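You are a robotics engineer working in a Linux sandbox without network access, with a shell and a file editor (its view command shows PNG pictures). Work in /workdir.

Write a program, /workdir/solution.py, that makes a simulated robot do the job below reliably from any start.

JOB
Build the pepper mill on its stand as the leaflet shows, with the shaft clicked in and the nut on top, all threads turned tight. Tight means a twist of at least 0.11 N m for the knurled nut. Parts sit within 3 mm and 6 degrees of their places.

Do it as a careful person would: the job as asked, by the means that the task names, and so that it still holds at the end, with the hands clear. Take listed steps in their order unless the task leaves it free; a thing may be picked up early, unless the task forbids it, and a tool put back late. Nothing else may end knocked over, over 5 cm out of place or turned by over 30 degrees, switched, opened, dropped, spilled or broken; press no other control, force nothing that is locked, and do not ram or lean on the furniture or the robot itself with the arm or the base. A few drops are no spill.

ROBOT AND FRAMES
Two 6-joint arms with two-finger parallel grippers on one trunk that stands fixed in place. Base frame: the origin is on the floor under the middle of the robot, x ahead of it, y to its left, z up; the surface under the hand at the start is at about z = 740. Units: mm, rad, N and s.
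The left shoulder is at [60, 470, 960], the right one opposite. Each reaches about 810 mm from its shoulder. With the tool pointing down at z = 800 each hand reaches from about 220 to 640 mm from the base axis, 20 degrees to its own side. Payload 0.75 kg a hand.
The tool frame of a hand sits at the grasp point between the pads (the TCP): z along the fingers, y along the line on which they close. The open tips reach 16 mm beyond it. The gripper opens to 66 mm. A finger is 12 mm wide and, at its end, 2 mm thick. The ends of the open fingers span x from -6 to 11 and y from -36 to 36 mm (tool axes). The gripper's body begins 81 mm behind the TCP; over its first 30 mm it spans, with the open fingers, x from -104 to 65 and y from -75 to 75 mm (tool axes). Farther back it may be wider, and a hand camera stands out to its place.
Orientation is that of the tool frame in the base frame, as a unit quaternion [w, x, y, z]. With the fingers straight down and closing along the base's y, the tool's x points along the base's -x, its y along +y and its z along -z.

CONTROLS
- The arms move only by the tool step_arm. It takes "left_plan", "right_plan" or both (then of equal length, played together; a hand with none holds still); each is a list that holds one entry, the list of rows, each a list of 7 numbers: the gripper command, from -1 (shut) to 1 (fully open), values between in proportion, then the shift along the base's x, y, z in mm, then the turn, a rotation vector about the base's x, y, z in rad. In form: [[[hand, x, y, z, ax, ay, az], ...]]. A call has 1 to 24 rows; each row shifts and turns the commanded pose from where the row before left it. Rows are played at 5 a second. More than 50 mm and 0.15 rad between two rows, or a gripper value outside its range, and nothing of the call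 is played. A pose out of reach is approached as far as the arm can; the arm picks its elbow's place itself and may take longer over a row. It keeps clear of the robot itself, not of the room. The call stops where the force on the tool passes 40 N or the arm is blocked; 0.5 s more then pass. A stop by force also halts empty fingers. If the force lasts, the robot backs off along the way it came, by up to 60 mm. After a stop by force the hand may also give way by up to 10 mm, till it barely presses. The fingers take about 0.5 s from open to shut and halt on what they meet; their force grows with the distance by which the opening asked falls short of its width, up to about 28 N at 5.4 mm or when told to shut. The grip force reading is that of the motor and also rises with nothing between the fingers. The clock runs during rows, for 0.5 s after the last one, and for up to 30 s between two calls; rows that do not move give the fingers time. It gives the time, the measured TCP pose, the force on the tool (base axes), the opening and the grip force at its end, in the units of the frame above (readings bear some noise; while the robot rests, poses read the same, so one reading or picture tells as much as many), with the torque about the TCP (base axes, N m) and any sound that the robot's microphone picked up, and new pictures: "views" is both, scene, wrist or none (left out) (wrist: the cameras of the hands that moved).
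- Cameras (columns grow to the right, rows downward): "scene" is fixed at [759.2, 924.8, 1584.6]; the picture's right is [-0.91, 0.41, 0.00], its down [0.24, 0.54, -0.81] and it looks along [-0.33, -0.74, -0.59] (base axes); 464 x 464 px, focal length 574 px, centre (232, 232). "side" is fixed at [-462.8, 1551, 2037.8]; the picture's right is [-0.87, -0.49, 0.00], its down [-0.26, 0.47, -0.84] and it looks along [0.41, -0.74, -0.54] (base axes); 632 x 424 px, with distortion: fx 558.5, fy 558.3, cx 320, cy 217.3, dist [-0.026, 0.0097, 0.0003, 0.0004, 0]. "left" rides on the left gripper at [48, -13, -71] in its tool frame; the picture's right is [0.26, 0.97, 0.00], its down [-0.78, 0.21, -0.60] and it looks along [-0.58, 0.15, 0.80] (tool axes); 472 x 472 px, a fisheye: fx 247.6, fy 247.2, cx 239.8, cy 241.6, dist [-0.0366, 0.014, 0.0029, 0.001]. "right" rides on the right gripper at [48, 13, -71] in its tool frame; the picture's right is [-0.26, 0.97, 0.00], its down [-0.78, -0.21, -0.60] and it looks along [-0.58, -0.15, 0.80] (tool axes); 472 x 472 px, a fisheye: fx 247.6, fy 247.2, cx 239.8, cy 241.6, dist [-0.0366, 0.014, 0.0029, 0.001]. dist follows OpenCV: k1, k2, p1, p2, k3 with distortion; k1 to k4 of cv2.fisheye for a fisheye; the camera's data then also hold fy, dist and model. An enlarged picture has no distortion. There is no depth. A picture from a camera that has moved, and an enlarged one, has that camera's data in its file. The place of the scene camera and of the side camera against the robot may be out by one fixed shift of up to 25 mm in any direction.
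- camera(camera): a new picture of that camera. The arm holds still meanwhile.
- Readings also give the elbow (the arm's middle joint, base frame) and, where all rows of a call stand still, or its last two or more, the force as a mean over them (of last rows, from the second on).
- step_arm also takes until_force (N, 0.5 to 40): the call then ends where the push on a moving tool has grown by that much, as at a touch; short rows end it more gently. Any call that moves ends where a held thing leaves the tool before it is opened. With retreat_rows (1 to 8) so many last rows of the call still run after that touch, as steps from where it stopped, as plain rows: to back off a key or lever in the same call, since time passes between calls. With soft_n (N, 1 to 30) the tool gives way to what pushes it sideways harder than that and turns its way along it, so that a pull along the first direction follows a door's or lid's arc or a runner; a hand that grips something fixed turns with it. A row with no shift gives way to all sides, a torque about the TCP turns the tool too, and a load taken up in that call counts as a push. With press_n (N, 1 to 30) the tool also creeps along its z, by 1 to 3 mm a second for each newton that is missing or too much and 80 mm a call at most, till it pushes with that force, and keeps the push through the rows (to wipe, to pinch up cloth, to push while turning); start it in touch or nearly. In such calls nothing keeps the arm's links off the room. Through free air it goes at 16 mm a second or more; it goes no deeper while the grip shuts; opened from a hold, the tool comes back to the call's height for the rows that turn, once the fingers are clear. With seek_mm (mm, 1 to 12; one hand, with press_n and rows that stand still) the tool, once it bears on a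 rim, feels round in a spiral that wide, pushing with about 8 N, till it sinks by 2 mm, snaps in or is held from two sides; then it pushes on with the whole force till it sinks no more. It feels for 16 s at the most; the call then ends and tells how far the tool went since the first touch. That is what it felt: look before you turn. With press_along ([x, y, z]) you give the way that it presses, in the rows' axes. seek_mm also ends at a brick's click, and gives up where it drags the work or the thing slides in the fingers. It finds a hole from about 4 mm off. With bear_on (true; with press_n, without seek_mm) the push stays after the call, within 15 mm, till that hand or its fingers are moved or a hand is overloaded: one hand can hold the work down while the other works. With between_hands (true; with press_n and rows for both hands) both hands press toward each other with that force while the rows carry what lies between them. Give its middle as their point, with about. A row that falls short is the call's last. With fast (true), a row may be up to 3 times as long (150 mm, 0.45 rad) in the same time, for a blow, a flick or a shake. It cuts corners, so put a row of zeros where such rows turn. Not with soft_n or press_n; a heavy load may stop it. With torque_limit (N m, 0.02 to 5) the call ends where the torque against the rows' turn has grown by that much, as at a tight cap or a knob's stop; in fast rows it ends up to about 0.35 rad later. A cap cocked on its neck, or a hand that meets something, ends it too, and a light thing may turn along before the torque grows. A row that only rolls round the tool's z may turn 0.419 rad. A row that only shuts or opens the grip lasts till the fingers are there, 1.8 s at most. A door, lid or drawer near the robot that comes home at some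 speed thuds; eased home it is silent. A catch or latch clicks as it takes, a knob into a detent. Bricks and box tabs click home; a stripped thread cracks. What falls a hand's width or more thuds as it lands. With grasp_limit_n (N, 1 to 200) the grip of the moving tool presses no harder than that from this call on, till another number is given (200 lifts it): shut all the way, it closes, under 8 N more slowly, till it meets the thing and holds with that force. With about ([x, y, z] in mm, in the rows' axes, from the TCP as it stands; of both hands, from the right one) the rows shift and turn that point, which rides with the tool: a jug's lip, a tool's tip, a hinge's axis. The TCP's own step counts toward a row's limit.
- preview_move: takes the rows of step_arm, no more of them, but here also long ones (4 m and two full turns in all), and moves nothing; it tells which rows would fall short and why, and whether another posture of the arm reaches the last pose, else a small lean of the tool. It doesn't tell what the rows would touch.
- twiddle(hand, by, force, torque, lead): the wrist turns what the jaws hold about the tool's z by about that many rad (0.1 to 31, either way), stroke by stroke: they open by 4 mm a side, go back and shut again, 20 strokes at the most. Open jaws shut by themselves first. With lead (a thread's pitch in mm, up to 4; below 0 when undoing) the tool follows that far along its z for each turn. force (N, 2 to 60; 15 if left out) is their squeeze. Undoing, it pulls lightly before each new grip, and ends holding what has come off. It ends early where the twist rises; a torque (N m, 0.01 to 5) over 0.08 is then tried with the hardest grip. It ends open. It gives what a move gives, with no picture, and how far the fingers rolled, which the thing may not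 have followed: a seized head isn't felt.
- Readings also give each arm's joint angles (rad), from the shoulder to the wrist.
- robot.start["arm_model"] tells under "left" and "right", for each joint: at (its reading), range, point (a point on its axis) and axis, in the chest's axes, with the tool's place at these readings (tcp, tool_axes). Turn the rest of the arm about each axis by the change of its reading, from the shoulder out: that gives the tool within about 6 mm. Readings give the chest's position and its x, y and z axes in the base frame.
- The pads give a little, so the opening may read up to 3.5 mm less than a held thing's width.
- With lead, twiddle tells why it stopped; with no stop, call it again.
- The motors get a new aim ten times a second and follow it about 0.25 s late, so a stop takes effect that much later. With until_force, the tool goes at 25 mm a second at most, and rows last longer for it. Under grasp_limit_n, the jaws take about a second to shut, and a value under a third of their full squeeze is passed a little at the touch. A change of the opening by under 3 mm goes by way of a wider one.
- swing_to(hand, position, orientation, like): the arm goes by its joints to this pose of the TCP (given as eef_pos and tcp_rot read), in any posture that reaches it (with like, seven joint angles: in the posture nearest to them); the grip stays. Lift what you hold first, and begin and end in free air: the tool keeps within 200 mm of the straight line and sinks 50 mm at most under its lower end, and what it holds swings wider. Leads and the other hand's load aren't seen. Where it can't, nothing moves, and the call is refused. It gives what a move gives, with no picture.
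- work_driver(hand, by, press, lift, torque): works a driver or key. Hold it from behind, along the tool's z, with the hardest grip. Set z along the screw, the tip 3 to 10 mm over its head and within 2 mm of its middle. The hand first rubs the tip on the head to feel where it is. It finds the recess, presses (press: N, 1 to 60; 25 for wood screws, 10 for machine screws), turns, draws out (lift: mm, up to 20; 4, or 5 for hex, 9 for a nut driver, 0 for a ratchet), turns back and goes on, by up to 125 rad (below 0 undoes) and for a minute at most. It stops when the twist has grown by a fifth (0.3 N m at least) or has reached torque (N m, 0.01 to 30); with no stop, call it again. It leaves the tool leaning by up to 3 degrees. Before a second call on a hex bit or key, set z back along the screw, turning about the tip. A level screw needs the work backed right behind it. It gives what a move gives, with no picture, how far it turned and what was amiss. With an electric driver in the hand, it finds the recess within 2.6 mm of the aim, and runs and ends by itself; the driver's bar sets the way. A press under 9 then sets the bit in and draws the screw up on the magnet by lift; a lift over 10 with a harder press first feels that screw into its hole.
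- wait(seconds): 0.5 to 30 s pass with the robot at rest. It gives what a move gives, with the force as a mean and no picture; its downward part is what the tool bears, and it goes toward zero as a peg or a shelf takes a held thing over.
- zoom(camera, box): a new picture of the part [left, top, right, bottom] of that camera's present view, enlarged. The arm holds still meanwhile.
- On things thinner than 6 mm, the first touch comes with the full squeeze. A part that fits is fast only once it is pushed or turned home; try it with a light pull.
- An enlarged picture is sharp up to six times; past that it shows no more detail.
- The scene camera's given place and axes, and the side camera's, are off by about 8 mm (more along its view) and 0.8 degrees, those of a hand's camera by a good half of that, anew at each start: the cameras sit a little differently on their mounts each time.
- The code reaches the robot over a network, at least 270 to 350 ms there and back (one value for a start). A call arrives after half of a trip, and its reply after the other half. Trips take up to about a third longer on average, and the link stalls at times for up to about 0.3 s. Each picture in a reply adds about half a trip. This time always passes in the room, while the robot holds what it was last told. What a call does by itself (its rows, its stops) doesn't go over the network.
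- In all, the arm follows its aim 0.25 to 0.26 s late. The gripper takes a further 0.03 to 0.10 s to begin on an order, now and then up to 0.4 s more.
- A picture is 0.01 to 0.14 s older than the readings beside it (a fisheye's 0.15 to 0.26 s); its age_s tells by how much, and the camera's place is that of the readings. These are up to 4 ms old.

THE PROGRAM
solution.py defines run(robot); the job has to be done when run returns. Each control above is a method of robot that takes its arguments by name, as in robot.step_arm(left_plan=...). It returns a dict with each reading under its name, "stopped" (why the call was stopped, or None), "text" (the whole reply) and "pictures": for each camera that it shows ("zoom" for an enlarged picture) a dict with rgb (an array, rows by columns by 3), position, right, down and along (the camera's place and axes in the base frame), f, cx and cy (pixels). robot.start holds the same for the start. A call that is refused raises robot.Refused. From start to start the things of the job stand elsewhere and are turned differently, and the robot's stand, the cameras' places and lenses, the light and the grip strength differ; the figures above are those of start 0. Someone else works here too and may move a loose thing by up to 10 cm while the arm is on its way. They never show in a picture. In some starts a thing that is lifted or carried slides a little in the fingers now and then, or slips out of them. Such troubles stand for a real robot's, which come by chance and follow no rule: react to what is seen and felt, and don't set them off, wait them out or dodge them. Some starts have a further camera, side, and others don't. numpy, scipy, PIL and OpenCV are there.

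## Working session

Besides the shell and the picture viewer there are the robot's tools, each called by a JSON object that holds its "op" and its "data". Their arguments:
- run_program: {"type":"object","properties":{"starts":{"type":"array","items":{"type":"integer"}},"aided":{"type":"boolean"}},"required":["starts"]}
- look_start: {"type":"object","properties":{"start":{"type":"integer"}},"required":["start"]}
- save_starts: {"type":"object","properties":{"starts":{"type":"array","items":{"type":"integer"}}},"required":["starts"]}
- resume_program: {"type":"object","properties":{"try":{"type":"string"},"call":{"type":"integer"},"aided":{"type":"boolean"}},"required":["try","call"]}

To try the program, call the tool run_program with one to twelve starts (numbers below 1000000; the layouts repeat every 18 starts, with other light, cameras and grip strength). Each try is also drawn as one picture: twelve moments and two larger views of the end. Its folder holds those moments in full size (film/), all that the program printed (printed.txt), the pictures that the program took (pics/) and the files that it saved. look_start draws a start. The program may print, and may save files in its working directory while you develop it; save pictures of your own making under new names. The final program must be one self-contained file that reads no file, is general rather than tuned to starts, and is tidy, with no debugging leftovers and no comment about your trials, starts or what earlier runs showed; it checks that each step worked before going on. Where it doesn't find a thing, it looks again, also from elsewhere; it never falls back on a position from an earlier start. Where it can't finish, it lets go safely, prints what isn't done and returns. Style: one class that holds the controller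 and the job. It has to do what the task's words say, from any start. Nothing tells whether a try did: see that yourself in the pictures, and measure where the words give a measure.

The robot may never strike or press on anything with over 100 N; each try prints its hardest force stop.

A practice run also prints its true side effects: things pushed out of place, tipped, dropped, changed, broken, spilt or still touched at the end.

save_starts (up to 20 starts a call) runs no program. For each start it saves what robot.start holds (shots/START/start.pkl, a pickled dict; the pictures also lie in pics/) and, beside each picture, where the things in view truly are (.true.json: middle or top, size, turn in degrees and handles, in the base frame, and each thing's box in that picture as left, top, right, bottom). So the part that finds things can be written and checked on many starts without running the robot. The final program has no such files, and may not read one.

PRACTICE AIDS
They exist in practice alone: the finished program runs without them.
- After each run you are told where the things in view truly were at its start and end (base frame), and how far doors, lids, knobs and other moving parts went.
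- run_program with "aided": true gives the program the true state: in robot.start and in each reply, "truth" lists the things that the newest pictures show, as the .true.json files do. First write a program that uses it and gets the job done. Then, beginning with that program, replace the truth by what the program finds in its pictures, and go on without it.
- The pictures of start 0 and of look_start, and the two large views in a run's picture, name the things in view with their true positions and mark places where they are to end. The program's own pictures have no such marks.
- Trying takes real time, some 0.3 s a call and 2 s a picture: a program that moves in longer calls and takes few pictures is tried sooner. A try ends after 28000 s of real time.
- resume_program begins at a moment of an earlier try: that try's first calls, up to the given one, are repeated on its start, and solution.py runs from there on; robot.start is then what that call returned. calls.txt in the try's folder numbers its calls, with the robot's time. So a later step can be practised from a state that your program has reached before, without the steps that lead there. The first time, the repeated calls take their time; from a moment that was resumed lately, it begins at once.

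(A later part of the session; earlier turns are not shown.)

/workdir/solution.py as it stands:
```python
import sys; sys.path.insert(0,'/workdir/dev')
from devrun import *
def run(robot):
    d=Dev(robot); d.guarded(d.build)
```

{"op": "run_program", "data": {"starts": [39,41,42,43,45,46,48,50,51,53], "aided": true}}

```text
start 39: the program ran to its end; ended at 999 s after 564 calls; force stops 0; side effects: pm band on the floor; picture: runs/030_start39/film.png
truly, at the start (base frame, mm): mill stand middle [510.0, 46.0, 751.0], turned 180.0 degrees; grinding ring middle [372.0, 19.0, 747.0], turned -124.0 degrees; mill spring middle [460.0, -447.0, 751.0], turned -30.0 degrees; mill foot middle [591.0, 309.0, 760.0], turned -29.0 degrees; mill band middle [497.0, 549.0, 749.0], turned -126.0 degrees; mill waist middle [313.0, 132.0, 765.0], turned 97.0 degrees; mill window middle [308.0, 440.0, 754.0], turned -76.0 degrees; mill shoulder middle [491.0, 173.0, 755.0], turned 87.0 degrees; guide bush middle [385.0, -407.0, 758.0], turned 180.0 degrees; drive plate middle [296.0, -243.0, 746.0], turned 43.0 degrees; mill head middle [410.0, 252.0, 773.0], turned -57.0 degrees; mill shaft middle [329.0, -125.0, 850.0], turned 161.0 degrees; knurled nut middle [534.0, -83.0, 749.0], turned -13.0 degrees; mill body board middle [455.0, 360.0, 745.0], turned -90.0 degrees; mill works board middle [448.0, -262.0, 751.0], turned -89.0 degrees
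truly, at the end (base frame, mm): mill stand middle [510.0, 46.0, 751.0], turned 180.0 degrees; grinding ring middle [510.0, 46.0, 773.0], turned -125.0 degrees; mill spring middle [510.0, 46.0, 791.0], turned -72.0 degrees; mill foot middle [511.0, 45.0, 787.0], turned 41.0 degrees; mill band middle [-833.0, 1227.0, 9.0], turned -101.0 degrees; mill waist middle [313.0, 132.0, 765.0], turned 97.0 degrees; mill window middle [308.0, 441.0, 754.0], turned -77.0 degrees; mill shoulder middle [491.0, 173.0, 755.0], turned 87.0 degrees; guide bush middle [385.0, -407.0, 758.0], turned 180.0 degrees; drive plate middle [296.0, -243.0, 746.0], turned 43.0 degrees; mill head middle [493.0, 252.0, 773.0], turned -60.0 degrees; mill shaft middle [510.0, 46.0, 862.0], turned -90.0 degrees; knurled nut middle [534.0, -83.0, 749.0], turned -13.0 degrees; checked napkin middle [411.0, -632.0, 755.0], its own corners [[436.0, -598.0, 741.0], [472.0, -725.0, 741.0], [437.0, -589.0, 749.0], [352.0, -537.0, 741.0]], 31% lying open; mill body board middle [455.0, 360.0, 745.0], turned -90.0 degrees; mill works board middle [448.0, -262.0, 751.0], turned -89.0 degrees
Not done: the band is not in its place (the band is nowhere to be found). Still to put on: band, waist, window, shoulder, bush, plate, head, nut. The nut may not be tight.

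start 41: the program ran to its end; ended at 1166 s after 721 calls; force stops 0; side effects: pm bush on the floor; picture: runs/030_start41/film.png
truly, at the start (base frame, mm): mill stand middle [552.0, 4.0, 751.0], turned -12.0 degrees; grinding ring middle [503.0, -308.0, 757.0], turned -70.0 degrees; mill spring middle [414.0, -404.0, 761.0], turned 177.0 degrees; mill foot middle [592.0, 325.0, 760.0], turned 67.0 degrees; mill band middle [529.0, 506.0, 759.0], turned 17.0 degrees; mill waist middle [332.0, 85.0, 765.0], turned -47.0 degrees; mill window middle [464.0, 342.0, 764.0], turned 126.0 degrees; mill shoulder middle [323.0, 342.0, 755.0], turned 61.0 degrees; guide bush middle [315.0, -131.0, 748.0], turned 53.0 degrees; drive plate middle [286.0, -208.0, 746.0], turned -5.0 degrees; mill head middle [320.0, 247.0, 763.0], turned 48.0 degrees; mill shaft middle [483.0, -544.0, 755.0], turned -179.0 degrees; knurled nut middle [428.0, -162.0, 759.0], turned 16.0 degrees; mill body board middle [469.0, 360.0, 745.0], turned -88.0 degrees; mill works board middle [455.0, -260.0, 751.0], turned -90.0 degrees
truly, at the end (base frame, mm): mill stand middle [552.0, 4.0, 751.0], turned -12.0 degrees; grinding ring middle [552.0, 5.0, 773.0], turned -99.0 degrees; mill foot middle [553.0, 5.0, 787.0], turned 17.0 degrees; mill band middle [553.0, 5.0, 811.0], turned 129.0 degrees; mill waist middle [553.0, 5.0, 841.0], turned 33.0 degrees; mill window middle [553.0, 5.0, 875.0], turned 163.0 degrees; mill shoulder middle [553.0, 4.0, 900.0], turned -63.0 degrees; guide bush middle [492.0, 413.0, 8.0], turned 89.0 degrees; drive plate middle [286.0, -208.0, 746.0], turned -5.0 degrees; mill head middle [320.0, 247.0, 763.0], turned 48.0 degrees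; mill shaft middle [552.0, 4.0, 862.0], turned -12.0 degrees; knurled nut middle [428.0, -162.0, 759.0], turned 16.0 degrees; checked napkin middle [414.0, -633.0, 754.0], its own corners [[447.0, -602.0, 741.0], [471.0, -727.0, 741.0], [439.0, -587.0, 748.0], [351.0, -538.0, 741.0]], 31% lying open; mill body board middle [469.0, 360.0, 745.0], turned -88.0 degrees; mill works board middle [455.0, -260.0, 751.0], turned -90.0 degrees
Not done: the bush is not in its place (the bush is nowhere to be found). Still to put on: bush, plate, head, nut. The nut may not be tight.

start 42: the program ran to its end; ended at 1845 s after 1128 calls; force stops 0; side effects: none; picture: runs/030_start42/film.png
truly, at the start (base frame, mm): mill stand middle [582.0, -17.0, 751.0], turned -94.0 degrees; grinding ring middle [587.0, -392.0, 747.0], turned -136.0 degrees; mill spring middle [500.0, -539.0, 751.0], turned -62.0 degrees; mill foot middle [493.0, 304.0, 770.0], turned -168.0 degrees; mill band middle [314.0, 369.0, 749.0], turned 65.0 degrees; mill waist middle [494.0, 394.0, 775.0], turned 75.0 degrees; mill window middle [330.0, 186.0, 754.0], turned 160.0 degrees; mill shoulder middle [312.0, -3.0, 755.0], turned 154.0 degrees; guide bush middle [326.0, -505.0, 748.0], turned 8.0 degrees; drive plate middle [485.0, -310.0, 756.0], turned -86.0 degrees; mill head middle [587.0, 308.0, 763.0], turned -13.0 degrees; mill shaft middle [498.0, -201.0, 860.0], turned -127.0 degrees; knurled nut middle [308.0, -150.0, 749.0], turned -39.0 degrees; mill works board middle [459.0, -330.0, 751.0], turned -90.0 degrees; mill body board middle [455.0, 260.0, 745.0], turned -90.0 degrees
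truly, at the end (base frame, mm): mill stand middle [582.0, -18.0, 751.0], turned -95.0 degrees; mill foot middle [583.0, -18.0, 787.0], turned -112.0 degrees; mill band middle [583.0, -17.0, 812.0], turned 138.0 degrees; mill waist middle [583.0, -17.0, 841.0], turned 97.0 degrees; mill window middle [583.0, -18.0, 875.0], turned -74.0 degrees; mill shoulder middle [583.0, -18.0, 900.0], turned 81.0 degrees; guide bush middle [582.0, -18.0, 915.0], turned -114.0 degrees; mill head middle [582.0, -18.0, 938.0], turned -78.0 degrees; mill shaft middle [582.0, -18.0, 862.0], turned -98.0 degrees; knurled nut middle [582.0, -18.0, 969.0], turned 160.0 degrees; mill works board middle [459.0, -330.0, 751.0], turned -90.0 degrees; checked napkin middle [411.0, -732.0, 755.0], its own corners [[436.0, -699.0, 741.0], [472.0, -825.0, 741.0], [437.0, -689.0, 749.0], [352.0, -637.0, 741.0]], 31% lying open; mill body board middle [455.0, 260.0, 745.0], turned -90.0 degrees
The mill is built, its nut is tight and its shaft is clicked in.

start 43: the program ran to its end; ended at 1473 s after 811 calls; force stops 2, the hardest at 40 N; side effects: none; picture: runs/030_start43/film.png
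truly, at the start (base frame, mm): mill stand middle [448.0, 75.0, 751.0], turned 26.0 degrees; grinding ring middle [360.0, -72.0, 747.0], turned 160.0 degrees; mill spring middle [647.0, -283.0, 751.0], turned -111.0 degrees; mill foot middle [441.0, 593.0, 760.0], turned -37.0 degrees; mill band middle [458.0, 378.0, 759.0], turned 91.0 degrees; mill waist middle [557.0, 240.0, 771.0], turned -80.0 degrees; mill window middle [633.0, 549.0, 754.0], turned 42.0 degrees; mill shoulder middle [535.0, 324.0, 765.0], turned 1.0 degrees; guide bush middle [637.0, -69.0, 748.0], turned -14.0 degrees; drive plate middle [589.0, -265.0, 756.0], turned -63.0 degrees; mill head middle [636.0, 115.0, 763.0], turned 85.0 degrees; mill shaft middle [271.0, -139.0, 735.0], turned -83.0 degrees; knurled nut middle [628.0, -363.0, 749.0], turned -22.0 degrees; mill works board middle [505.0, -210.0, 751.0], turned -90.0 degrees; mill body board middle [505.0, 410.0, 745.0], turned -90.0 degrees
truly, at the end (base frame, mm): mill stand middle [448.0, 75.0, 751.0], turned 26.0 degrees; grinding ring middle [448.0, 75.0, 773.0], turned -80.0 degrees; mill spring middle [449.0, 76.0, 791.0], turned -94.0 degrees; mill foot middle [449.0, 75.0, 786.0], turned -49.0 degrees; mill band middle [449.0, 75.0, 811.0], turned -70.0 degrees; mill waist middle [449.0, 75.0, 841.0], turned -104.0 degrees; mill window middle [449.0, 75.0, 875.0], turned 66.0 degrees; mill shoulder middle [449.0, 75.0, 900.0], turned -13.0 degrees; guide bush middle [449.0, 75.0, 915.0], turned 3.0 degrees; drive plate middle [530.0, 30.0, 746.0], turned -51.0 degrees; mill head middle [636.0, 115.0, 763.0], turned 85.0 degrees; mill shaft middle [448.0, 75.0, 862.0], turned 115.0 degrees; knurled nut middle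 [628.0, -363.0, 749.0], turned -22.0 degrees; checked napkin middle [461.0, -582.0, 755.0], its own corners [[486.0, -549.0, 741.0], [522.0, -675.0, 741.0], [487.0, -539.0, 749.0], [402.0, -487.0, 741.0]], 31% lying open; mill body board middle [505.0, 410.0, 745.0], turned -90.0 degrees
Not done: the plate is not in its place (no grip on the plate is within reach). Still to put on: plate, head, nut. The nut may not be tight.

start 45: the program ran to its end; ended at 1323 s after 773 calls; force stops 0; side effects: none; picture: runs/030_start45/film.png
truly, at the start (base frame, mm): mill stand middle [356.0, -65.0, 751.0], turned -178.0 degrees; grinding ring middle [317.0, -310.0, 747.0], turned 126.0 degrees; mill spring middle [427.0, -538.0, 751.0], turned 179.0 degrees; mill foot middle [501.0, 439.0, 760.0], turned -165.0 degrees; mill band middle [306.0, 141.0, 749.0], turned 5.0 degrees; mill waist middle [389.0, 98.0, 772.0], turned 144.0 degrees; mill window middle [594.0, 165.0, 754.0], turned 160.0 degrees; mill shoulder middle [589.0, 299.0, 755.0], turned 78.0 degrees; guide bush middle [563.0, -151.0, 748.0], turned -64.0 degrees; drive plate middle [465.0, -201.0, 756.0], turned 174.0 degrees; mill head middle [593.0, 56.0, 763.0], turned -134.0 degrees; mill shaft middle [587.0, -365.0, 850.0], turned -128.0 degrees; knurled nut middle [392.0, 30.0, 749.0], turned -152.0 degrees; mill body board middle [455.0, 260.0, 745.0], turned -90.0 degrees
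truly, at the end (base frame, mm): mill stand middle [357.0, -65.0, 751.0], turned -178.0 degrees; grinding ring middle [357.0, -65.0, 773.0], turned 64.0 degrees; mill spring middle [357.0, -64.0, 791.0], turned -154.0 degrees; mill foot middle [358.0, -65.0, 787.0], turned 154.0 degrees; mill band middle [359.0, -66.0, 812.0], turned -169.0 degrees; mill waist middle [358.0, -66.0, 841.0], turned 146.0 degrees; mill window middle [358.0, -66.0, 875.0], turned 116.0 degrees; mill shoulder middle [358.0, -65.0, 900.0], turned -61.0 degrees; guide bush middle [357.0, -65.0, 915.0], turned -54.0 degrees; drive plate middle [357.0, -64.0, 929.0], turned 178.0 degrees; mill head middle [357.0, -65.0, 938.0], turned -150.0 degrees; mill shaft middle [357.0, -65.0, 862.0], turned -2.0 degrees; knurled nut middle [357.0, -65.0, 969.0], turned 168.0 degrees; mill works board middle [430.0, -347.0, 751.0], turned -92.0 degrees; checked napkin middle [411.0, -732.0, 755.0], its own corners [[436.0, -699.0, 741.0], [472.0, -825.0, 741.0], [437.0, -689.0, 749.0], [352.0, -637.0, 741.0]], 31% lying open; mill body board middle [455.0, 260.0, 745.0], turned -90.0 degrees
The mill is built, its nut is tight and its shaft is clicked in.

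start 46: the program ran to its end; ended at 1468 s after 828 calls; force stops 0; side effects: none; picture: runs/030_start46/film.png
truly, at the start (base frame, mm): mill stand middle [363.0, 36.0, 751.0], turned -90.0 degrees; grinding ring middle [484.0, -244.0, 757.0], turned 149.0 degrees; mill spring middle [326.0, -331.0, 751.0], turned 6.0 degrees; mill foot middle [559.0, 448.0, 767.0], turned 78.0 degrees; mill band middle [470.0, 497.0, 759.0], turned 81.0 degrees; mill waist middle [521.0, -29.0, 765.0], turned 56.0 degrees; mill window middle [320.0, 303.0, 754.0], turned -167.0 degrees; mill shoulder middle [382.0, 551.0, 755.0], turned 64.0 degrees; guide bush middle [579.0, -209.0, 748.0], turned 13.0 degrees; drive plate middle [321.0, -383.0, 746.0], turned 29.0 degrees; mill head middle [341.0, 396.0, 767.0], turned -101.0 degrees; mill shaft middle [327.0, -205.0, 850.0], turned 63.0 degrees; knurled nut middle [402.0, 151.0, 749.0], turned -26.0 degrees; mill body board middle [456.0, 356.0, 745.0], turned -89.0 degrees; mill works board middle [447.0, -238.0, 751.0], turned -90.0 degrees
truly, at the end (base frame, mm): mill stand middle [364.0, 36.0, 751.0], turned -90.0 degrees; grinding ring middle [364.0, 36.0, 773.0], turned 136.0 degrees; mill spring middle [364.0, 36.0, 791.0], turned -160.0 degrees; mill foot middle [364.0, 35.0, 787.0], turned -103.0 degrees; mill band middle [364.0, 36.0, 812.0], turned 64.0 degrees; mill waist middle [363.0, 36.0, 841.0], turned -13.0 degrees; mill window middle [365.0, 36.0, 875.0], turned -13.0 degrees; mill shoulder middle [364.0, 36.0, 900.0], turned -120.0 degrees; guide bush middle [364.0, 36.0, 915.0], turned 51.0 degrees; drive plate middle [364.0, 36.0, 929.0], turned -94.0 degrees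; mill head middle [364.0, 36.0, 938.0], turned -46.0 degrees; mill shaft middle [364.0, 36.0, 862.0], turned -4.0 degrees; knurled nut middle [364.0, 36.0, 969.0], turned -74.0 degrees; checked napkin middle [411.0, -632.0, 755.0], its own corners [[436.0, -598.0, 741.0], [472.0, -725.0, 741.0], [437.0, -589.0, 749.0], [352.0, -537.0, 741.0]], 31% lying open; mill body board middle [456.0, 356.0, 745.0], turned -89.0 degrees
The mill is built, its nut is tight and its shaft is clicked in.

start 48: the program ran to its end; ended at 1667 s after 1010 calls; force stops 0; side effects: none; picture: runs/030_start48/film.png
truly, at the start (base frame, mm): mill stand middle [553.0, 77.0, 751.0], turned 88.0 degrees; grinding ring middle [350.0, -31.0, 747.0], turned 67.0 degrees; mill spring middle [435.0, -22.0, 751.0], turned 81.0 degrees; mill foot middle [591.0, 226.0, 760.0], turned -38.0 degrees; mill band middle [432.0, 392.0, 759.0], turned -169.0 degrees; mill waist middle [344.0, 110.0, 765.0], turned 25.0 degrees; mill window middle [585.0, 392.0, 754.0], turned -32.0 degrees; mill shoulder middle [465.0, 251.0, 763.0], turned -13.0 degrees; guide bush middle [494.0, -284.0, 758.0], turned 142.0 degrees; drive plate middle [300.0, -297.0, 746.0], turned -130.0 degrees; mill head middle [320.0, 442.0, 763.0], turned -107.0 degrees; mill shaft middle [556.0, -404.0, 850.0], turned -47.0 degrees; knurled nut middle [362.0, -253.0, 759.0], turned -65.0 degrees; mill body board middle [455.0, 410.0, 745.0], turned -90.0 degrees; mill works board middle [450.0, -246.0, 751.0], turned -87.0 degrees
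truly, at the end (base frame, mm): mill stand middle [553.0, 77.0, 751.0], turned 87.0 degrees; grinding ring middle [554.0, 77.0, 773.0], turned 97.0 degrees; mill spring middle [554.0, 76.0, 791.0], turned 94.0 degrees; mill foot middle [555.0, 77.0, 787.0], turned -152.0 degrees; mill band middle [555.0, 77.0, 812.0], turned -46.0 degrees; mill waist middle [555.0, 77.0, 841.0], turned -176.0 degrees; mill window middle [554.0, 77.0, 875.0], turned -125.0 degrees; mill shoulder middle [554.0, 77.0, 900.0], turned 99.0 degrees; drive plate middle [553.0, 77.0, 929.0], turned -7.0 degrees; mill head middle [554.0, 77.0, 938.0], turned 43.0 degrees; mill shaft middle [553.0, 77.0, 862.0], turned 174.0 degrees; knurled nut middle [553.0, 77.0, 969.0], turned 179.0 degrees; checked napkin middle [411.0, -582.0, 755.0], its own corners [[436.0, -549.0, 741.0], [472.0, -675.0, 741.0], [437.0, -539.0, 749.0], [352.0, -487.0, 741.0]], 31% lying open; mill body board middle [455.0, 410.0, 745.0], turned -90.0 degrees
The mill is built, its nut is tight and its shaft is clicked in.

start 50: the program ran to its end; ended at 1285 s after 800 calls; force stops 0; side effects: none; picture: runs/030_start50/film.png
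truly, at the start (base frame, mm): mill stand middle [371.0, 41.0, 751.0], turned -157.0 degrees; grinding ring middle [407.0, -401.0, 757.0], turned 148.0 degrees; mill spring middle [585.0, -379.0, 751.0], turned 4.0 degrees; mill foot middle [496.0, 362.0, 770.0], turned -15.0 degrees; mill band middle [314.0, 267.0, 749.0], turned -47.0 degrees; mill waist middle [437.0, 165.0, 765.0], turned -174.0 degrees; mill window middle [587.0, 442.0, 754.0], turned -155.0 degrees; mill shoulder middle [586.0, 270.0, 755.0], turned -159.0 degrees; guide bush middle [544.0, -157.0, 755.0], turned 39.0 degrees; drive plate middle [459.0, -398.0, 756.0], turned 175.0 degrees; mill head middle [439.0, 278.0, 773.0], turned 169.0 degrees; mill shaft middle [313.0, -209.0, 850.0], turned 0.0 degrees; knurled nut middle [432.0, -131.0, 759.0], turned 10.0 degrees; mill works board middle [446.0, -253.0, 751.0], turned -90.0 degrees; mill body board middle [455.0, 360.0, 745.0], turned -90.0 degrees
truly, at the end (base frame, mm): mill stand middle [371.0, 41.0, 751.0], turned -157.0 degrees; mill spring middle [372.0, 40.0, 791.0], turned 26.0 degrees; mill foot middle [371.0, 40.0, 787.0], turned -12.0 degrees; mill band middle [371.0, 40.0, 812.0], turned 99.0 degrees; mill waist middle [371.0, 40.0, 841.0], turned 177.0 degrees; mill window middle [371.0, 40.0, 875.0], turned 122.0 degrees; mill shoulder middle [371.0, 40.0, 900.0], turned 47.0 degrees; guide bush middle [372.0, 41.0, 915.0], turned 43.0 degrees; mill head middle [372.0, 41.0, 938.0], turned 178.0 degrees; mill shaft middle [371.0, 41.0, 862.0], turned -70.0 degrees; knurled nut middle [371.0, 41.0, 969.0], turned -79.0 degrees; checked napkin middle [411.0, -632.0, 755.0], its own corners [[436.0, -599.0,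 741.0], [472.0, -725.0, 741.0], [437.0, -589.0, 749.0], [352.0, -537.0, 741.0]], 31% lying open; mill body board middle [455.0, 360.0, 745.0], turned -90.0 degrees; mill works board middle [445.0, -253.0, 751.0], turned -90.0 degrees
The mill is built, its nut is tight and its shaft is clicked in.

start 51: the program ran to its end; ended at 1423 s after 862 calls; force stops 0; side effects: none; picture: runs/030_start51/film.png
truly, at the start (base frame, mm): mill stand middle [464.0, 58.0, 751.0], turned -101.0 degrees; grinding ring middle [304.0, -453.0, 757.0], turned -11.0 degrees; mill spring middle [405.0, -112.0, 751.0], turned -118.0 degrees; mill foot middle [567.0, 421.0, 766.0], turned -132.0 degrees; mill band middle [343.0, 329.0, 755.0], turned -36.0 degrees; mill waist middle [573.0, 221.0, 765.0], turned 24.0 degrees; mill window middle [471.0, 498.0, 754.0], turned 90.0 degrees; mill shoulder middle [325.0, -84.0, 755.0], turned -162.0 degrees; guide bush middle [288.0, -211.0, 748.0], turned 22.0 degrees; drive plate middle [350.0, -195.0, 756.0], turned -138.0 degrees; mill head middle [310.0, 206.0, 763.0], turned -107.0 degrees; mill shaft middle [426.0, -321.0, 860.0], turned -172.0 degrees; knurled nut middle [399.0, -216.0, 759.0], turned -114.0 degrees; mill body board middle [455.0, 310.0, 745.0], turned -90.0 degrees; mill works board middle [389.0, -344.0, 751.0], turned -95.0 degrees
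truly, at the end (base frame, mm): mill stand middle [464.0, 58.0, 751.0], turned -102.0 degrees; grinding ring middle [464.0, 59.0, 773.0], turned 145.0 degrees; mill spring middle [464.0, 59.0, 791.0], turned 124.0 degrees; mill foot middle [465.0, 58.0, 787.0], turned 82.0 degrees; mill band middle [465.0, 58.0, 812.0], turned 33.0 degrees; mill waist middle [465.0, 58.0, 841.0], turned -93.0 degrees; mill window middle [464.0, 58.0, 875.0], turned 76.0 degrees; mill shoulder middle [464.0, 58.0, 900.0], turned 89.0 degrees; guide bush middle [464.0, 58.0, 915.0], turned -135.0 degrees; drive plate middle [464.0, 58.0, 929.0], turned -15.0 degrees; mill head middle [464.0, 58.0, 938.0], turned -34.0 degrees; mill shaft middle [464.0, 58.0, 862.0], turned -15.0 degrees; knurled nut middle [464.0, 58.0, 969.0], turned 110.0 degrees; mill works board middle [389.0, -344.0, 751.0], turned -95.0 degrees; checked napkin middle [411.0, -682.0, 755.0], its own corners [[436.0, -649.0, 741.0], [472.0, -775.0, 741.0], [437.0, -639.0, 749.0], [352.0, -587.0, 741.0]], 31% lying open; mill body board middle [455.0, 310.0, 745.0], turned -90.0 degrees
The mill is built, its nut is tight and its shaft is clicked in.

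start 53: the program ran to its end; ended at 1450 s after 901 calls; force stops 0; side effects: none; picture: runs/030_start53/film.png
truly, at the start (base frame, mm): mill stand middle [471.0, 14.0, 751.0], turned 176.0 degrees; grinding ring middle [567.0, -453.0, 747.0], turned -109.0 degrees; mill spring middle [519.0, -267.0, 761.0], turned 32.0 degrees; mill foot middle [390.0, 506.0, 760.0], turned -98.0 degrees; mill band middle [314.0, 13.0, 749.0], turned 1.0 degrees; mill waist middle [540.0, 140.0, 770.0], turned 157.0 degrees; mill window middle [330.0, 341.0, 754.0], turned -15.0 degrees; mill shoulder middle [392.0, 234.0, 765.0], turned -26.0 degrees; guide bush middle [324.0, -414.0, 748.0], turned 35.0 degrees; drive plate middle [576.0, -214.0, 746.0], turned 32.0 degrees; mill head middle [522.0, 269.0, 773.0], turned 147.0 degrees; mill shaft middle [334.0, -148.0, 850.0], turned -78.0 degrees; knurled nut middle [460.0, 108.0, 749.0], turned -9.0 degrees; mill body board middle [447.0, 306.0, 745.0], turned -91.0 degrees
truly, at the end (base frame, mm): mill stand middle [471.0, 14.0, 751.0], turned 176.0 degrees; grinding ring middle [471.0, 15.0, 773.0], turned 6.0 degrees; mill spring middle [471.0, 15.0, 791.0], turned -12.0 degrees; mill foot middle [472.0, 15.0, 787.0], turned -54.0 degrees; mill band middle [473.0, 15.0, 812.0], turned 36.0 degrees; mill waist middle [472.0, 15.0, 841.0], turned 67.0 degrees; mill window middle [471.0, 14.0, 875.0], turned 173.0 degrees; mill shoulder middle [471.0, 14.0, 900.0], turned -176.0 degrees; guide bush middle [471.0, 14.0, 915.0], turned -80.0 degrees; drive plate middle [471.0, 14.0, 929.0], turned 82.0 degrees; mill head middle [471.0, 14.0, 938.0], turned 150.0 degrees; mill shaft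 middle [471.0, 14.0, 862.0], turned -98.0 degrees; knurled nut middle [471.0, 14.0, 969.0], turned -32.0 degrees; checked napkin middle [411.0, -682.0, 755.0], its own corners [[436.0, -649.0, 741.0], [472.0, -775.0, 741.0], [437.0, -639.0, 749.0], [352.0, -587.0, 741.0]], 31% lying open; mill body board middle [447.0, 306.0, 745.0], turned -91.0 degrees; mill works board middle [455.0, -310.0, 751.0], turned -90.0 degrees
The mill is built, its nut is tight and its shaft is clicked in.
```

```bash
cd /workdir; cp final.py solution.py; W=200 dev/lg 030_start39 | grep -A45 "put_foot" | cut -c1-200
```

```text
[269 416s] CHECKPOINT put_foot real 1208 cpu 151
[273 422s] inspect band e[1.5 1. -2.1] lean 0.3/0 score 0.71 0.24 left v [72, 73]
[273 422s] plan band 4.6 left [1.18 -5.94 17.58] lean 46 True
[277 431s] grasp band e[1.1 0.2 -2.4] lean 0.4/0 score 0.36 [-0.4 -0.8 -0.3 -0.1 -0.1 0.] left v [74]
[280 435s] at grip left [496.7 554.8 754.1] [0.6 -0.2 -0.6 -0.1 -0. 0.3] F [-8.3, -5.9, 5.3] M [0.3, -0.09, 0.14] o 66.1 0.1
[281 437s] shut left [496.9 554.7 754.1] [0.8 -0.3 -0.6 -0.2 -0. 0.2] F [-7.6, -5.3, 4.3] M [0.29, -0.07, 0.15] o 53.2 33.1
[283 438s] in hand band e[1.6 0.1 -3.] lean 0.6/0 score 0.41 [-0.3 0.8 -0.2 0.1 -0.1 0.1] left v [75]
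[283 438s] CHECKPOINT held_band real 1245 cpu 156
[287 446s] STOPPED swing_to stopped (left hand): the held thing left the tool; the commanded pose is now the measured one
[287 446s] swing_to ['heard: thud', 'stopped (left hand): the held thing left the tool; the commanded pose is now the measured one']
[288 447s] swing_to ['heard: thud, thud']
[288 447s] TROUBLE the arm was stopped on its way
[301 465s] inspect band e[1373.8 -1132. 758.3] lean 97.8/180 score -0.60 0.09 left v [76, 77]
[307 474s] sightings band [([457.0, 202.0], 0.56), ([442.0, 221.0], 0.5), ([514.0, 203.0], 0.49), ([527.0, 232.0], 0.31), ([383.0, 236.0], 0.2)]
[311 490s] inspect band e[1302.6 -1023.1 765.3] lean 82.1/180 score -0.08 0.12 left v [81, 82]
[315 497s] inspect band e[1345.9 -1022.7 767.5] lean 98.4/180 score 0.07 0.12 left v [83, 84]
[348 540s] sightings band [([347.0, -596.0], 0.88), ([347.0, -596.0], 0.86), ([440.0, -610.0], 0.57), ([495.0, -406.0], 0.55), ([462.0, -629.0], 0.44), ([528.0, 246.0], 0.44)]
[352 563s] inspect band e[1181.2 -1818.2 760.1] lean 90.9/180 score -0.25 0.09 right v [97, 98]
[356 570s] inspect band e[1264.4 -1838.5 763.] lean 91.9/180 score -0.00 0.12 right v [99, 100]
[361 579s] inspect band e[1323.5 -1633.8 775.9] lean 87.7/180 score -0.35 0.06 right v [101, 102]
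[365 587s] inspect band e[1290.2 -1852.2 766.5] lean 90.4/180 score -0.01 0.06 right v [103, 104]
[399 633s] sightings band [([347.0, -596.0], 1.23), ([347.0, -596.0], 1.23), ([440.0, -610.0], 1.02), ([442.0, -611.0], 0.72), ([460.0, -627.0], 0.69), ([518.0, -361.0], 0.64)]
[403 661s] inspect band e[1180.7 -1819.3 760.6] lean 91.1/180 score -0.33 0.10 right v [117, 118]
[407 669s] inspect band e[1264.8 -1837.4 761.9] lean 91.9/180 score 0.07 0.14 right v [119, 120]
[412 679s] inspect band e[1339.4 -1589.2 762.4] lean 89.3/180 score 0.02 0.13 right v [121, 122]
[420 693s] inspect band e[1365.9 -968.7 754.4] lean 80.0/180 score -0.18 0.07 left v [123, 124]
[420 693s] TROUBLE the band is nowhere to be found
[425 703s] inspect band e[1235.2 -712.4 776.] lean 81.5/180 score 0.28 0.13 left v [125, 126]
[431 713s] sightings band [([348.0, -577.0], 0.55), ([383.0, 412.0], 0.49), ([379.0, -648.0], 0.49), ([381.0, 282.0], 0.48), ([398.0, 492.0], 0.4), ([411.0, -595.0], 0.39)]
[437 746s] inspect band e[1165.4 -1787.4 753.3] lean 99.0/180 score -0.05 0.08 right v [130, 131]
[443 759s] inspect band e[1192.8 -822.9 754.6] lean 80.4/180 score 0.18 0.11 left v [132, 133]
[449 771s] inspect band e[1211.5 -1872.1 758.9] lean 89.5/180 score -0.12 0.10 right v [134, 135]
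[455 783s] inspect band e[1194. -952.5 773.3] lean 96.6/180 score 0.23 0.12 left v [136, 137]
[487 828s] sightings band [([348.0, -597.0], 0.8), ([348.0, -596.0], 0.74), ([441.0, -610.0], 0.56), ([347.0, 319.0], 0.55), ([380.0, 247.0], 0.51), ([460.0, -627.0], 0.48)]
[491 858s] inspect band e[1181.1 -1821. 764.9] lean 90.9/180 score -0.23 0.12 right v [150, 151]
[495 865s] inspect band e[1267. -1831.8 757.] lean 91.6/180 score -0.05 0.07 right v [152, 153]
[501 876s] inspect band e[1188.9 -924.4 752.1] lean 91.8/180 score -0.02 0.09 left v [154, 155]
[505 884s] inspect band e[1189.7 -980.2 765.2] lean 89.3/180 score 0.12 0.12 left v [156, 157]
[538 928s] sightings band [([347.0, -596.0], 1.26), ([347.0, -597.0], 1.19), ([532.0, 332.0], 0.93), ([382.0, 315.0], 0.85), ([519.0, -361.0], 0.73), ([344.0, -582.0], 0.73)]
[542 959s] inspect band e[1181.3 -1816.6 759.5] lean 90.9/180 score -0.18 0.11 right v [170, 171]
[550 972s] inspect band e[1385.9 -894.9 757.6] lean 102.5/180 score 0.14 0.13 left v [172, 173]
[554 980s] inspect band e[1206.9 -911. 745.4] lean 89.6/180 score 0.16 0.10 left v [174, 175]
[562 993s] inspect band e[1347. -1578.7 739.6] lean 0.0/180 score 0.01 0.03 right v [176, 177]
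[562 993s] TROUBLE the band is nowhere to be found
[562 993s] Traceback (most recent call last):
 File "/workdir/mill.py", line 2319, in build
```

```bash
cd /workdir; W=200 dev/lg 030_start41 | grep -A40 "put_shoulder" | cut -c1-200
```

```text
[491 761s] CHECKPOINT put_shoulder real 1918 cpu 292
[499 773s] inspect bush e[5.2 0.2 1.2] lean 0.2/0 score 0.90 0.32 right v [125, 126]
[499 773s] plan bush 4.9 right [-1.15 5.76 25.92] lean 42 True
[503 782s] grasp bush e[3.9 0.9 1.1] lean 0.4/0 score 0.34 [-1.2 0.6 -0.1 -0.2 -0.4 -0.] right v [127]
[505 786s] at grip right [316.9 -125.2 767.9] [0.2 -0.6 0.9 -0.1 -0.1 -0.1] F [-4.9, -12.2, 5.5] M [0.07, 0.1, -0.02] o 55.0 0.1
[506 787s] shut right [317.2 -124.8 768.1] [0.5 -0.2 1.1 -0.1 -0.2 -0.1] F [-5.0, -9.8, 5.3] M [0.01, 0.0, 0.05] o 36.0 29.0
[507 789s] STOPPED step_arm stopped in row 4 (right hand): the held thing left the tool; the commanded pose is now the measured one
[507 789s] step_arm ['heard: thud', 'stopped in row 4 (right hand): the held thing left the tool; the commanded pose is now the measured one']
[508 790s] swing_to ['heard: thud']
[508 790s] TROUBLE the bush is not in the fingers
[517 802s] inspect bush e[-169.3 -552.3 765.2] lean 56.1/0 score -0.36 0.07 right v [128, 129]
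[523 812s] sightings bush [([495.0, -25.0], 0.22)]
[557 858s] sightings bush [([598.0, -49.0], 0.29), ([569.0, 31.0], 0.22), ([495.0, -25.0], 0.22)]
[562 878s] inspect bush e[103.3 -482. 761.7] lean 80.4/0 score 0.03 0.14 right v [145, 146]
[597 926s] sightings bush [([569.0, 33.0], 0.53), ([570.0, 33.0], 0.51), ([599.0, -48.0], 0.34), ([555.0, 17.0], 0.31), ([569.0, 31.0], 0.22), ([495.0, -25.0], 0.22)]
[605 949s] inspect bush e[64. -390.4 781.2] lean 29.2/0 score -0.35 0.09 left v [159, 160]
[612 961s] inspect bush e[103.6 -482. 761.] lean 81.1/0 score 0.03 0.13 right v [161, 162]
[612 961s] TROUBLE the bush is nowhere to be found
[619 974s] inspect bush e[1.7 -435.4 769.7] lean 75.1/0 score 0.10 0.11 right v [163, 164]
[626 985s] sightings bush [([609.0, -4.0], 0.28)]
[661 1051s] sightings bush [([609.0, -4.0], 0.28), ([550.0, 48.0], 0.26), ([522.0, -26.0], 0.21), ([564.0, 33.0], 0.21), ([564.0, 33.0], 0.21)]
[670 1077s] inspect bush e[139.6 -424.1 772.] lean 99.1/0 score -0.39 0.07 right v [180, 181]
[674 1084s] inspect bush e[57.1 -367.4 771.3] lean 68.1/0 score 0.15 0.08 right v [182, 183]
[710 1134s] sightings bush [([565.0, 36.0], 0.39), ([522.0, -26.0], 0.21), ([564.0, 33.0], 0.21), ([564.0, 33.0], 0.21)]
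[719 1159s] inspect bush e[80.9 -393.6 773.9] lean 90.7/0 score 0.10 0.11 left v [196, 197]
[719 1159s] TROUBLE the bush is nowhere to be found
[719 1159s] Traceback (most recent call last):
 File "/workdir/mill.py", line 2319, in build
 self.build_in(name)
 ~~~~~~~~~~~~~^^^^^^
 File "/workdir/mill.py", line 2280, in build_in
 raise RuntimeError("the %s is not in its place (%s)" % (name, troubles[-1]))
RuntimeError: the bush is not in its place (the bush is nowhere to be found)
[721 1166s] real 2546 cpu 411 mem 315
```

```bash
cd /workdir; ls runs/030_start41 runs/030_start41/film; sed -n 503,520p runs/030_start41/calls.txt | cut -c1-260; echo; sed -n 281,292p runs/030_start39/calls.txt | cut -c1-260; grep -l "left the tool" runs/*/log.txt | xargs grep -c "STOPPED.*left the tool"
```

```text
runs/030_start41:
calls.txt
film
film.png
held_band.ck
held_foot.ck
held_ring.ck
held_shaft.ck
held_shoulder.ck
held_spring.ck
held_waist.ck
held_window.ck
log.txt
pics
printed.txt
put_band.ck
put_foot.ck
put_ring.ck
put_shaft.ck
put_shoulder.ck
put_spring.ck
put_waist.ck
put_window.ck
ready.ck
solution.py
views.pkl

runs/030_start41/film:
00_0s.png
01_35s.png
02_74s.png
03_109s.png
04_192s.png
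05_267s.png
06_415s.png
07_574s.png
08_750s.png
09_876s.png
10_1025s.png
11_1166s.png
503 782.3 s zoom
504 784.1 s step_arm
505 785.5 s step_arm
506 787.4 s step_arm
507 789.0 s step_arm
508 790.0 s swing_to
509 791.3 s wait
510 792.3 s step_arm
511 793.9 s step_arm
512 796.1 s step_arm
513 798.6 s swing_to
514 800.0 s step_arm
515 800.3 s zoom
516 802.5 s swing_to
517 802.8 s zoom
518 808.5 s swing_to
519 808.8 s zoom
520 810.4 s swing_to

281 438.4 s step_arm
282 438.6 s zoom
283 440.2 s swing_to
284 442.2 s swing_to
285 444.0 s swing_to
286 446.0 s swing_to
287 447.1 s swing_to
288 448.3 s wait
289 449.4 s step_arm
290 450.9 s step_arm
291 453.0 s step_arm
292 455.5 s swing_to
runs/017_start9/log.txt:1
runs/019_start16/log.txt:1
runs/019_start9/log.txt:1
runs/024_start16/log.txt:1
runs/029_start40/log.txt:1
runs/029_start41/log.txt:1
runs/029_start47/log.txt:1
runs/030_start39/log.txt:1
runs/030_start41/log.txt:2
runs/030_start43/log.txt:4
```

View /workdir/runs/030_start41/film.png

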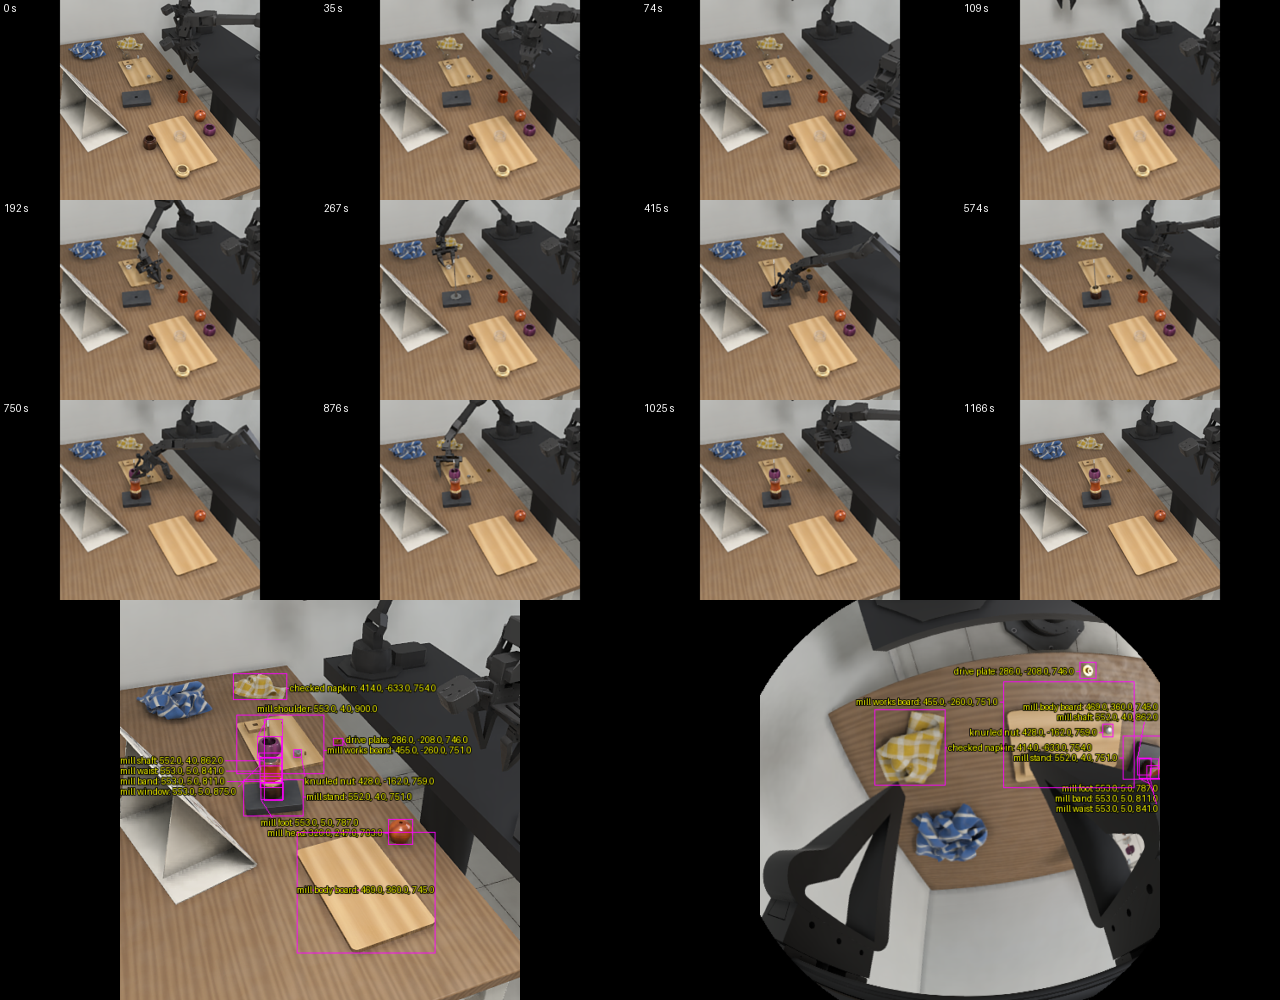

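```bash
cd /workdir; for r in 017_start9 019_start16 019_start9 024_start16 029_start40 029_start41 029_start47 030_start41 030_start43; do echo "== $r"; W=170 dev/lg $r | grep -v CHECKPOINT | grep -B3 -A4 "STOPPED.*left the tool" | grep -v "^\[[0-9 s]*\] s[a-z_]* \['stopped" | sed 's/; the commanded pose is now the measured one//; s/the held thing left the tool/LEFT/' | cut -c1-150; done
```

```text
== 017_start9
[36 51s] sight [0.27 -0.74 -1.12 -0. -0. 0.06] 0.65 0.10
[37 53s] step_arm ["right hand out of reach, approached as far as the arm can: row 2 (row 2: the arm would meet the robot's body; short by 6.0 mm and 
[38 56s] step_arm ["right hand out of reach, approached as far as the arm can: row 9 (row 9: the arm would meet the robot's body; short by 12.0 mm and
[39 58s] STOPPED step_arm stopped in row 5 (right hand): LEFT
[45 91s] lower 3 shaft [-155. -43.5 34. -0.8 0.2 1.1] F [-1.5, -5.8, 3.0] o 0.0 true [-158. -70. -30.] tilt 13 yaw -88.0
[47 99s] stirred shaft [-155.3 -43.6 46.1 0.4 -0.9 0.6] F [-2.1, 9.4, -3.2] o 0.0 true [-172. -74. -38.] tilt 22 yaw -86.0
[49 106s] stirred shaft [-155.1 -43.7 46.1 0.4 -0.5 0.6] F [-2.6, 8.6, -2.9] o 0.0 true [-173. -73. -40.] tilt 24 yaw -89.0
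== 019_start16
[368 596s] in hand bush [-1.09 0.38 -1.4 -1.14 -0.08 0.] 0.72 0.29
[371 600s] sight [-0.13 -0.13 -2.04 0.01 -0. -0.6] 0.22 0.07
[378 609s] above bush [-0.4 0.2 65.7 -0.1 0.1 0.2] F [2.5, 9.9, 1.8] o 36.8 true [-12. -3. 64.] tilt 4 yaw -66.0
[379 611s] STOPPED step_arm stopped in row 6 (right hand): LEFT
[379 611s] step_arm ['heard: pop, thud', 'stopped in row 6 (right hand): LEFT']
[379 611s] lower 57 bush [0.9 0. 61.1 -0.1 -0.3 0.1] F [-1.8, -5.6, -2.6] o 0.0 true [-158. 268. -438.] tilt 60 yaw -98.0
[380 617s] step_arm ['heard: thud, thud']
[380 617s] stirred bush [0.5 1. 69.2 1.2 -0.5 0.2] F [2.5, 12.3, 0.5] o 0.0 true [-187. 678. -909.] tilt 180 yaw -124.0
== 019_start9
[152 259s] shut left [505.1 441.6 766.1] [0.1 0.4 -1.6 0.4 0.1 0.] F [-2.4, -0.8, 3.1] M [0.0, 0.06, -0.12] o 53.7 27.9
[153 261s] lifted left [505.2 441.4 806.6] F [9.5, 1.9, -6.6] M [0.21, -0.16, 0.2] o 54.9 0.0
[154 261s] in hand foot [1.45 -0.75 -1.09 1.44 1.02 0.] 0.13 0.05
[155 262s] STOPPED swing_to stopped (left hand): LEFT
[155 262s] Traceback (most recent call last):
 File "solution.py", line 8, in run
 sequence(d,SEATS)
== 024_start16
[702 1273s] open [368.0, 15.0, 969.0] 0 -47.0 sh [[368.0, 15.0, 862.0], 0, 89.0] st 3.0 tool [374.8 16.7 986.] 37.8 F [-6.1, 4.5, -0.9] M [-0.14, -0.0
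[704 1281s] at [368.0, 15.0, 969.0] 0 -47.0 sh [[368.0, 15.0, 862.0], 0, 89.0] st 3.0 tool [367.1 11.1 986.2] -148.0 F [-7.4, 20.6, -4.0] M [-0.19, 0.
[705 1282s] shut [368.0, 15.0, 969.0] 0 -47.0 sh [[368.0, 15.0, 862.0], 0, 90.0] st 3.0 tool [367.2 11. 986.2] -147.7 F [-8.0, 20.6, 0.0] M [-0.22, -0
[706 1292s] STOPPED step_arm stopped in row 20 (left hand): LEFT
[706 1292s] turned stopped in row 20 (left hand): LEFT [382.0, 1.0, 971.0] 5 -89.0 sh [[375.0, 8.0, 86
[707 1293s] open [371.0, 15.0, 970.0] 1 -89.0 sh [[370.0, 15.0, 863.0], 1, 93.0] st 3.0 tool [369.9 16.9 983.1] 110.1 F [1.9, -2.6, -1.0] M [-0.23, -0
[711 1302s] at [368.0, 15.0, 970.0] 0 -89.0 sh [[368.0, 15.0, 863.0], 0, 93.0] st 3.0 tool [367.4 11.7 1000.3] -146.7 F [6.8, -20.8, 2.6] M [0.21, 0.0
== 029_start40
[514 836s] in hand plate e[38.3 -34.6 212.6] lean 0.3/124 score 0.05 [3.5 1.5 1.3 0.3 0.4 0.3] right v [121]
[514 836s] in hand plate e[33.6 -34.7 210.3] lean 13.7/124 score 0.07 [-2. -2.8 -0.8 0.1 13.9 0.1] right v [122]
[514 836s] TROUBLE the plate is not seen in the fingers
[515 839s] STOPPED swing_to stopped (right hand): LEFT
[551 889s] everywhere plate [(array([473., -652.]), np.float64(0.35)), (array([458., -624.]), np.float64(0.23)), (array([376., -582.]), np.float64(0.5
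[557 907s] inspect plate e[-67.9 -740.7 -17.9] lean 27.3/124 score -0.24 0.11 right v [135, 136]
[561 912s] inspect plate e[-64.8 -693.2 -18.7] lean 83.4/124 score -0.10 0.17 right v [137, 138]
== 029_start41
[458 850s] step_arm ['stops so far: 1, the hardest at 40 N']
[459 852s] step_arm ['stops so far: 1, the hardest at 40 N']
[460 857s] swing_to ['stops so far: 1, the hardest at 40 N']
[461 858s] STOPPED swing_to stopped (right hand): LEFT
[461 858s] swing_to ['stops so far: 1, the hardest at 40 N', 'stopped (right hand): LEFT']
[462 859s] swing_to ['stops so far: 1, the hardest at 40 N']
[462 859s] TROUBLE the arm was stopped on its way
[463 862s] swing_to ['stops so far: 1, the hardest at 40 N']
== 029_start47
[385 681s] in hand band e[-2. -0.9 2.4] lean 14.6/9 score 0.15 [-3.6 2. 0.5 -0.2 15.1 -0.1] left v [99]
[386 686s] above band [-0.4 0.7 173.3 0.2 0.3 -0.1] F [-17.4, 15.0, -7.2] o 50.7 true [2. 2. 172.5] tilt 19 yaw -118.0
[387 690s] lower 20 band [-0.4 0.2 17.9 0.1 0.3 -0.4] F [3.5, -3.1, 4.1] o 50.7 true [1. 1. 16.5] tilt 19 yaw -119.0
[388 692s] STOPPED step_arm stopped in row 6 (left hand): LEFT
[389 693s] lower 8 band [-4.3 -5.4 13.4 -0.7 0.5 -0.4] F [-8.0, 4.6, -1.7] o 3.9 true [4. 12. 4.5] tilt 1 yaw -119.0
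[389 693s] TROUBLE the band is not in the fingers
[392 698s] step_arm ['heard: pop']
== 030_start41
[297 459s] at grip left [528. 513.3 771.1] [-0.4 -0. 0.3 0.1 0.3 0.1] F [-10.1, -4.0, 4.4] M [-0.11, 0.12, -0.14] o 66.0 0.1
[298 460s] shut left [529.6 513.3 771.6] [1.2 -0. 0.9 -0.3 -0.3 0.2] F [-12.3, -4.6, 5.6] M [0.18, 0.06, 0.06] o 51.5 29.3
[300 462s] in hand band e[0.1 1.2 1.8] lean 3.3/4 score 0.37 [-0.2 1. 1. 2.1 -0.1 2.2] left v [83]
[301 464s] STOPPED swing_to stopped (left hand): LEFT
[302 466s] TROUBLE the arm was stopped on its way
[311 477s] inspect band e[32. -66.4 18.3] lean 80.0/0 score 0.23 0.09 left v [84, 85]
[317 486s] sightings band [([513.0, 544.0], 0.51), ([410.0, 490.0], 0.47), ([517.0, 541.0], 0.45), ([423.0, 529.0], 0.4), ([467.0, 340.0], 0.3), ([493
--
[503 782s] grasp bush e[3.9 0.9 1.1] lean 0.4/0 score 0.34 [-1.2 0.6 -0.1 -0.2 -0.4 -0.] right v [127]
[505 786s] at grip right [316.9 -125.2 767.9] [0.2 -0.6 0.9 -0.1 -0.1 -0.1] F [-4.9, -12.2, 5.5] M [0.07, 0.1, -0.02] o 55.0 0.1
[506 787s] shut right [317.2 -124.8 768.1] [0.5 -0.2 1.1 -0.1 -0.2 -0.1] F [-5.0, -9.8, 5.3] M [0.01, 0.0, 0.05] o 36.0 29.0
[507 789s] STOPPED step_arm stopped in row 4 (right hand): LEFT
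[507 789s] step_arm ['heard: thud', 'stopped in row 4 (right hand): LEFT']
[508 790s] swing_to ['heard: thud']
[508 790s] TROUBLE the bush is not in the fingers
[517 802s] inspect bush e[-169.3 -552.3 765.2] lean 56.1/0 score -0.36 0.07 right v [128, 129]
== 030_start43
[370 650s] at grip left [456.4 387.1 772.5] [0.8 0.2 0.3 0.1 0.1 -0.1] F [7.6, 1.6, -1.7] M [-0.15, 0.29, -0.12] o 66.0 0.0
[371 652s] step_arm ['stops so far: 2, the hardest at 40 N']
[371 652s] shut left [456.4 385.4 773.9] [0.8 -1.5 1.7 -0.4 -0.1 0.1] F [6.7, -0.5, 0.3] M [0.0, 0.06, -0.03] o 50.2 21.7
[372 654s] STOPPED step_arm stopped in row 4 (left hand): LEFT
[372 654s] step_arm ['stops so far: 2, the hardest at 40 N', 'stopped in row 4 (left hand): LEFT']
[373 655s] swing_to ['stops so far: 2, the hardest at 40 N']
[373 655s] TROUBLE the band is not in the fingers
[374 656s] wait ['stops so far: 2, the hardest at 40 N']
--
[395 688s] in hand loose band e[-20. 15.7 36.3] lean 1.8/0 score 0.05 [-0. -0.2 0.5 1.6 -0.4 1.6] left v [98]
[395 688s] TROUBLE the band is not seen in the fingers
[396 690s] wait ['stops so far: 2, the hardest at 40 N']
[397 692s] STOPPED step_arm stopped in row 1 (left hand): LEFT
[397 692s] step_arm ['stops so far: 2, the hardest at 40 N', 'stopped in row 1 (left hand): LEFT']
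[398 692s] swing_to ['stops so far: 2, the hardest at 40 N']
[399 694s] step_arm ['stops so far: 2, the hardest at 40 N']
[400 696s] step_arm ['stops so far: 2, the hardest at 40 N']
--
[422 737s] at grip left [474.2 385.4 773.] [0.6 -0.1 0.8 -0. -0.2 0.1] F [-2.8, -0.1, 3.9] M [-0.07, 0.26, -0.15] o 65.7 0.1
[423 738s] step_arm ['stops so far: 2, the hardest at 40 N']
[423 738s] shut left [474.4 385.2 773.1] [0.8 -0.3 0.9 -0.1 -0.2 0.2] F [-4.7, 1.2, 6.8] M [-0.11, -0.04, 0.02] o 51.5 21.9
[424 740s] STOPPED step_arm stopped in row 4 (left hand): LEFT
[424 740s] step_arm ['stops so far: 2, the hardest at 40 N', 'stopped in row 4 (left hand): LEFT']
[425 741s] swing_to ['stops so far: 2, the hardest at 40 N']
[425 741s] TROUBLE the band is not in the fingers
[426 742s] wait ['stops so far: 2, the hardest at 40 N']
--
[714 1192s] sight score 0.28 [0.3 -0.2 2.6 -0. -0. -0.2] right v [164, 165]
[715 1192s] in hand plate e[-2.1 4.8 1.7] lean 0.1/1 yaw -0.2 score 0.28 [-0.2 0. 0.1 0.2 -0. 0.1] right v [166]
[715 1192s] in hand loose plate e[-2.1 4.8 1.7] lean 0.2/1 yaw -0.1 score 0.27 [-0.2 0. 0.1 0.3 -0. 0.2] right v [167]
[716 1195s] STOPPED step_arm stopped in row 4 (right hand): LEFT
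[716 1195s] step_arm ['heard: thud', 'stops so far: 2, the hardest at 40 N', 'stopped in row 4 (right hand): LEFT; the commanded pose is now the m
[717 1196s] swing_to ['stops so far: 2, the hardest at 40 N']
[718 1198s] step_arm ['stops so far: 2, the hardest at 40 N']
[719 1199s] step_arm ['stops so far: 2, the hardest at 40 N']
```

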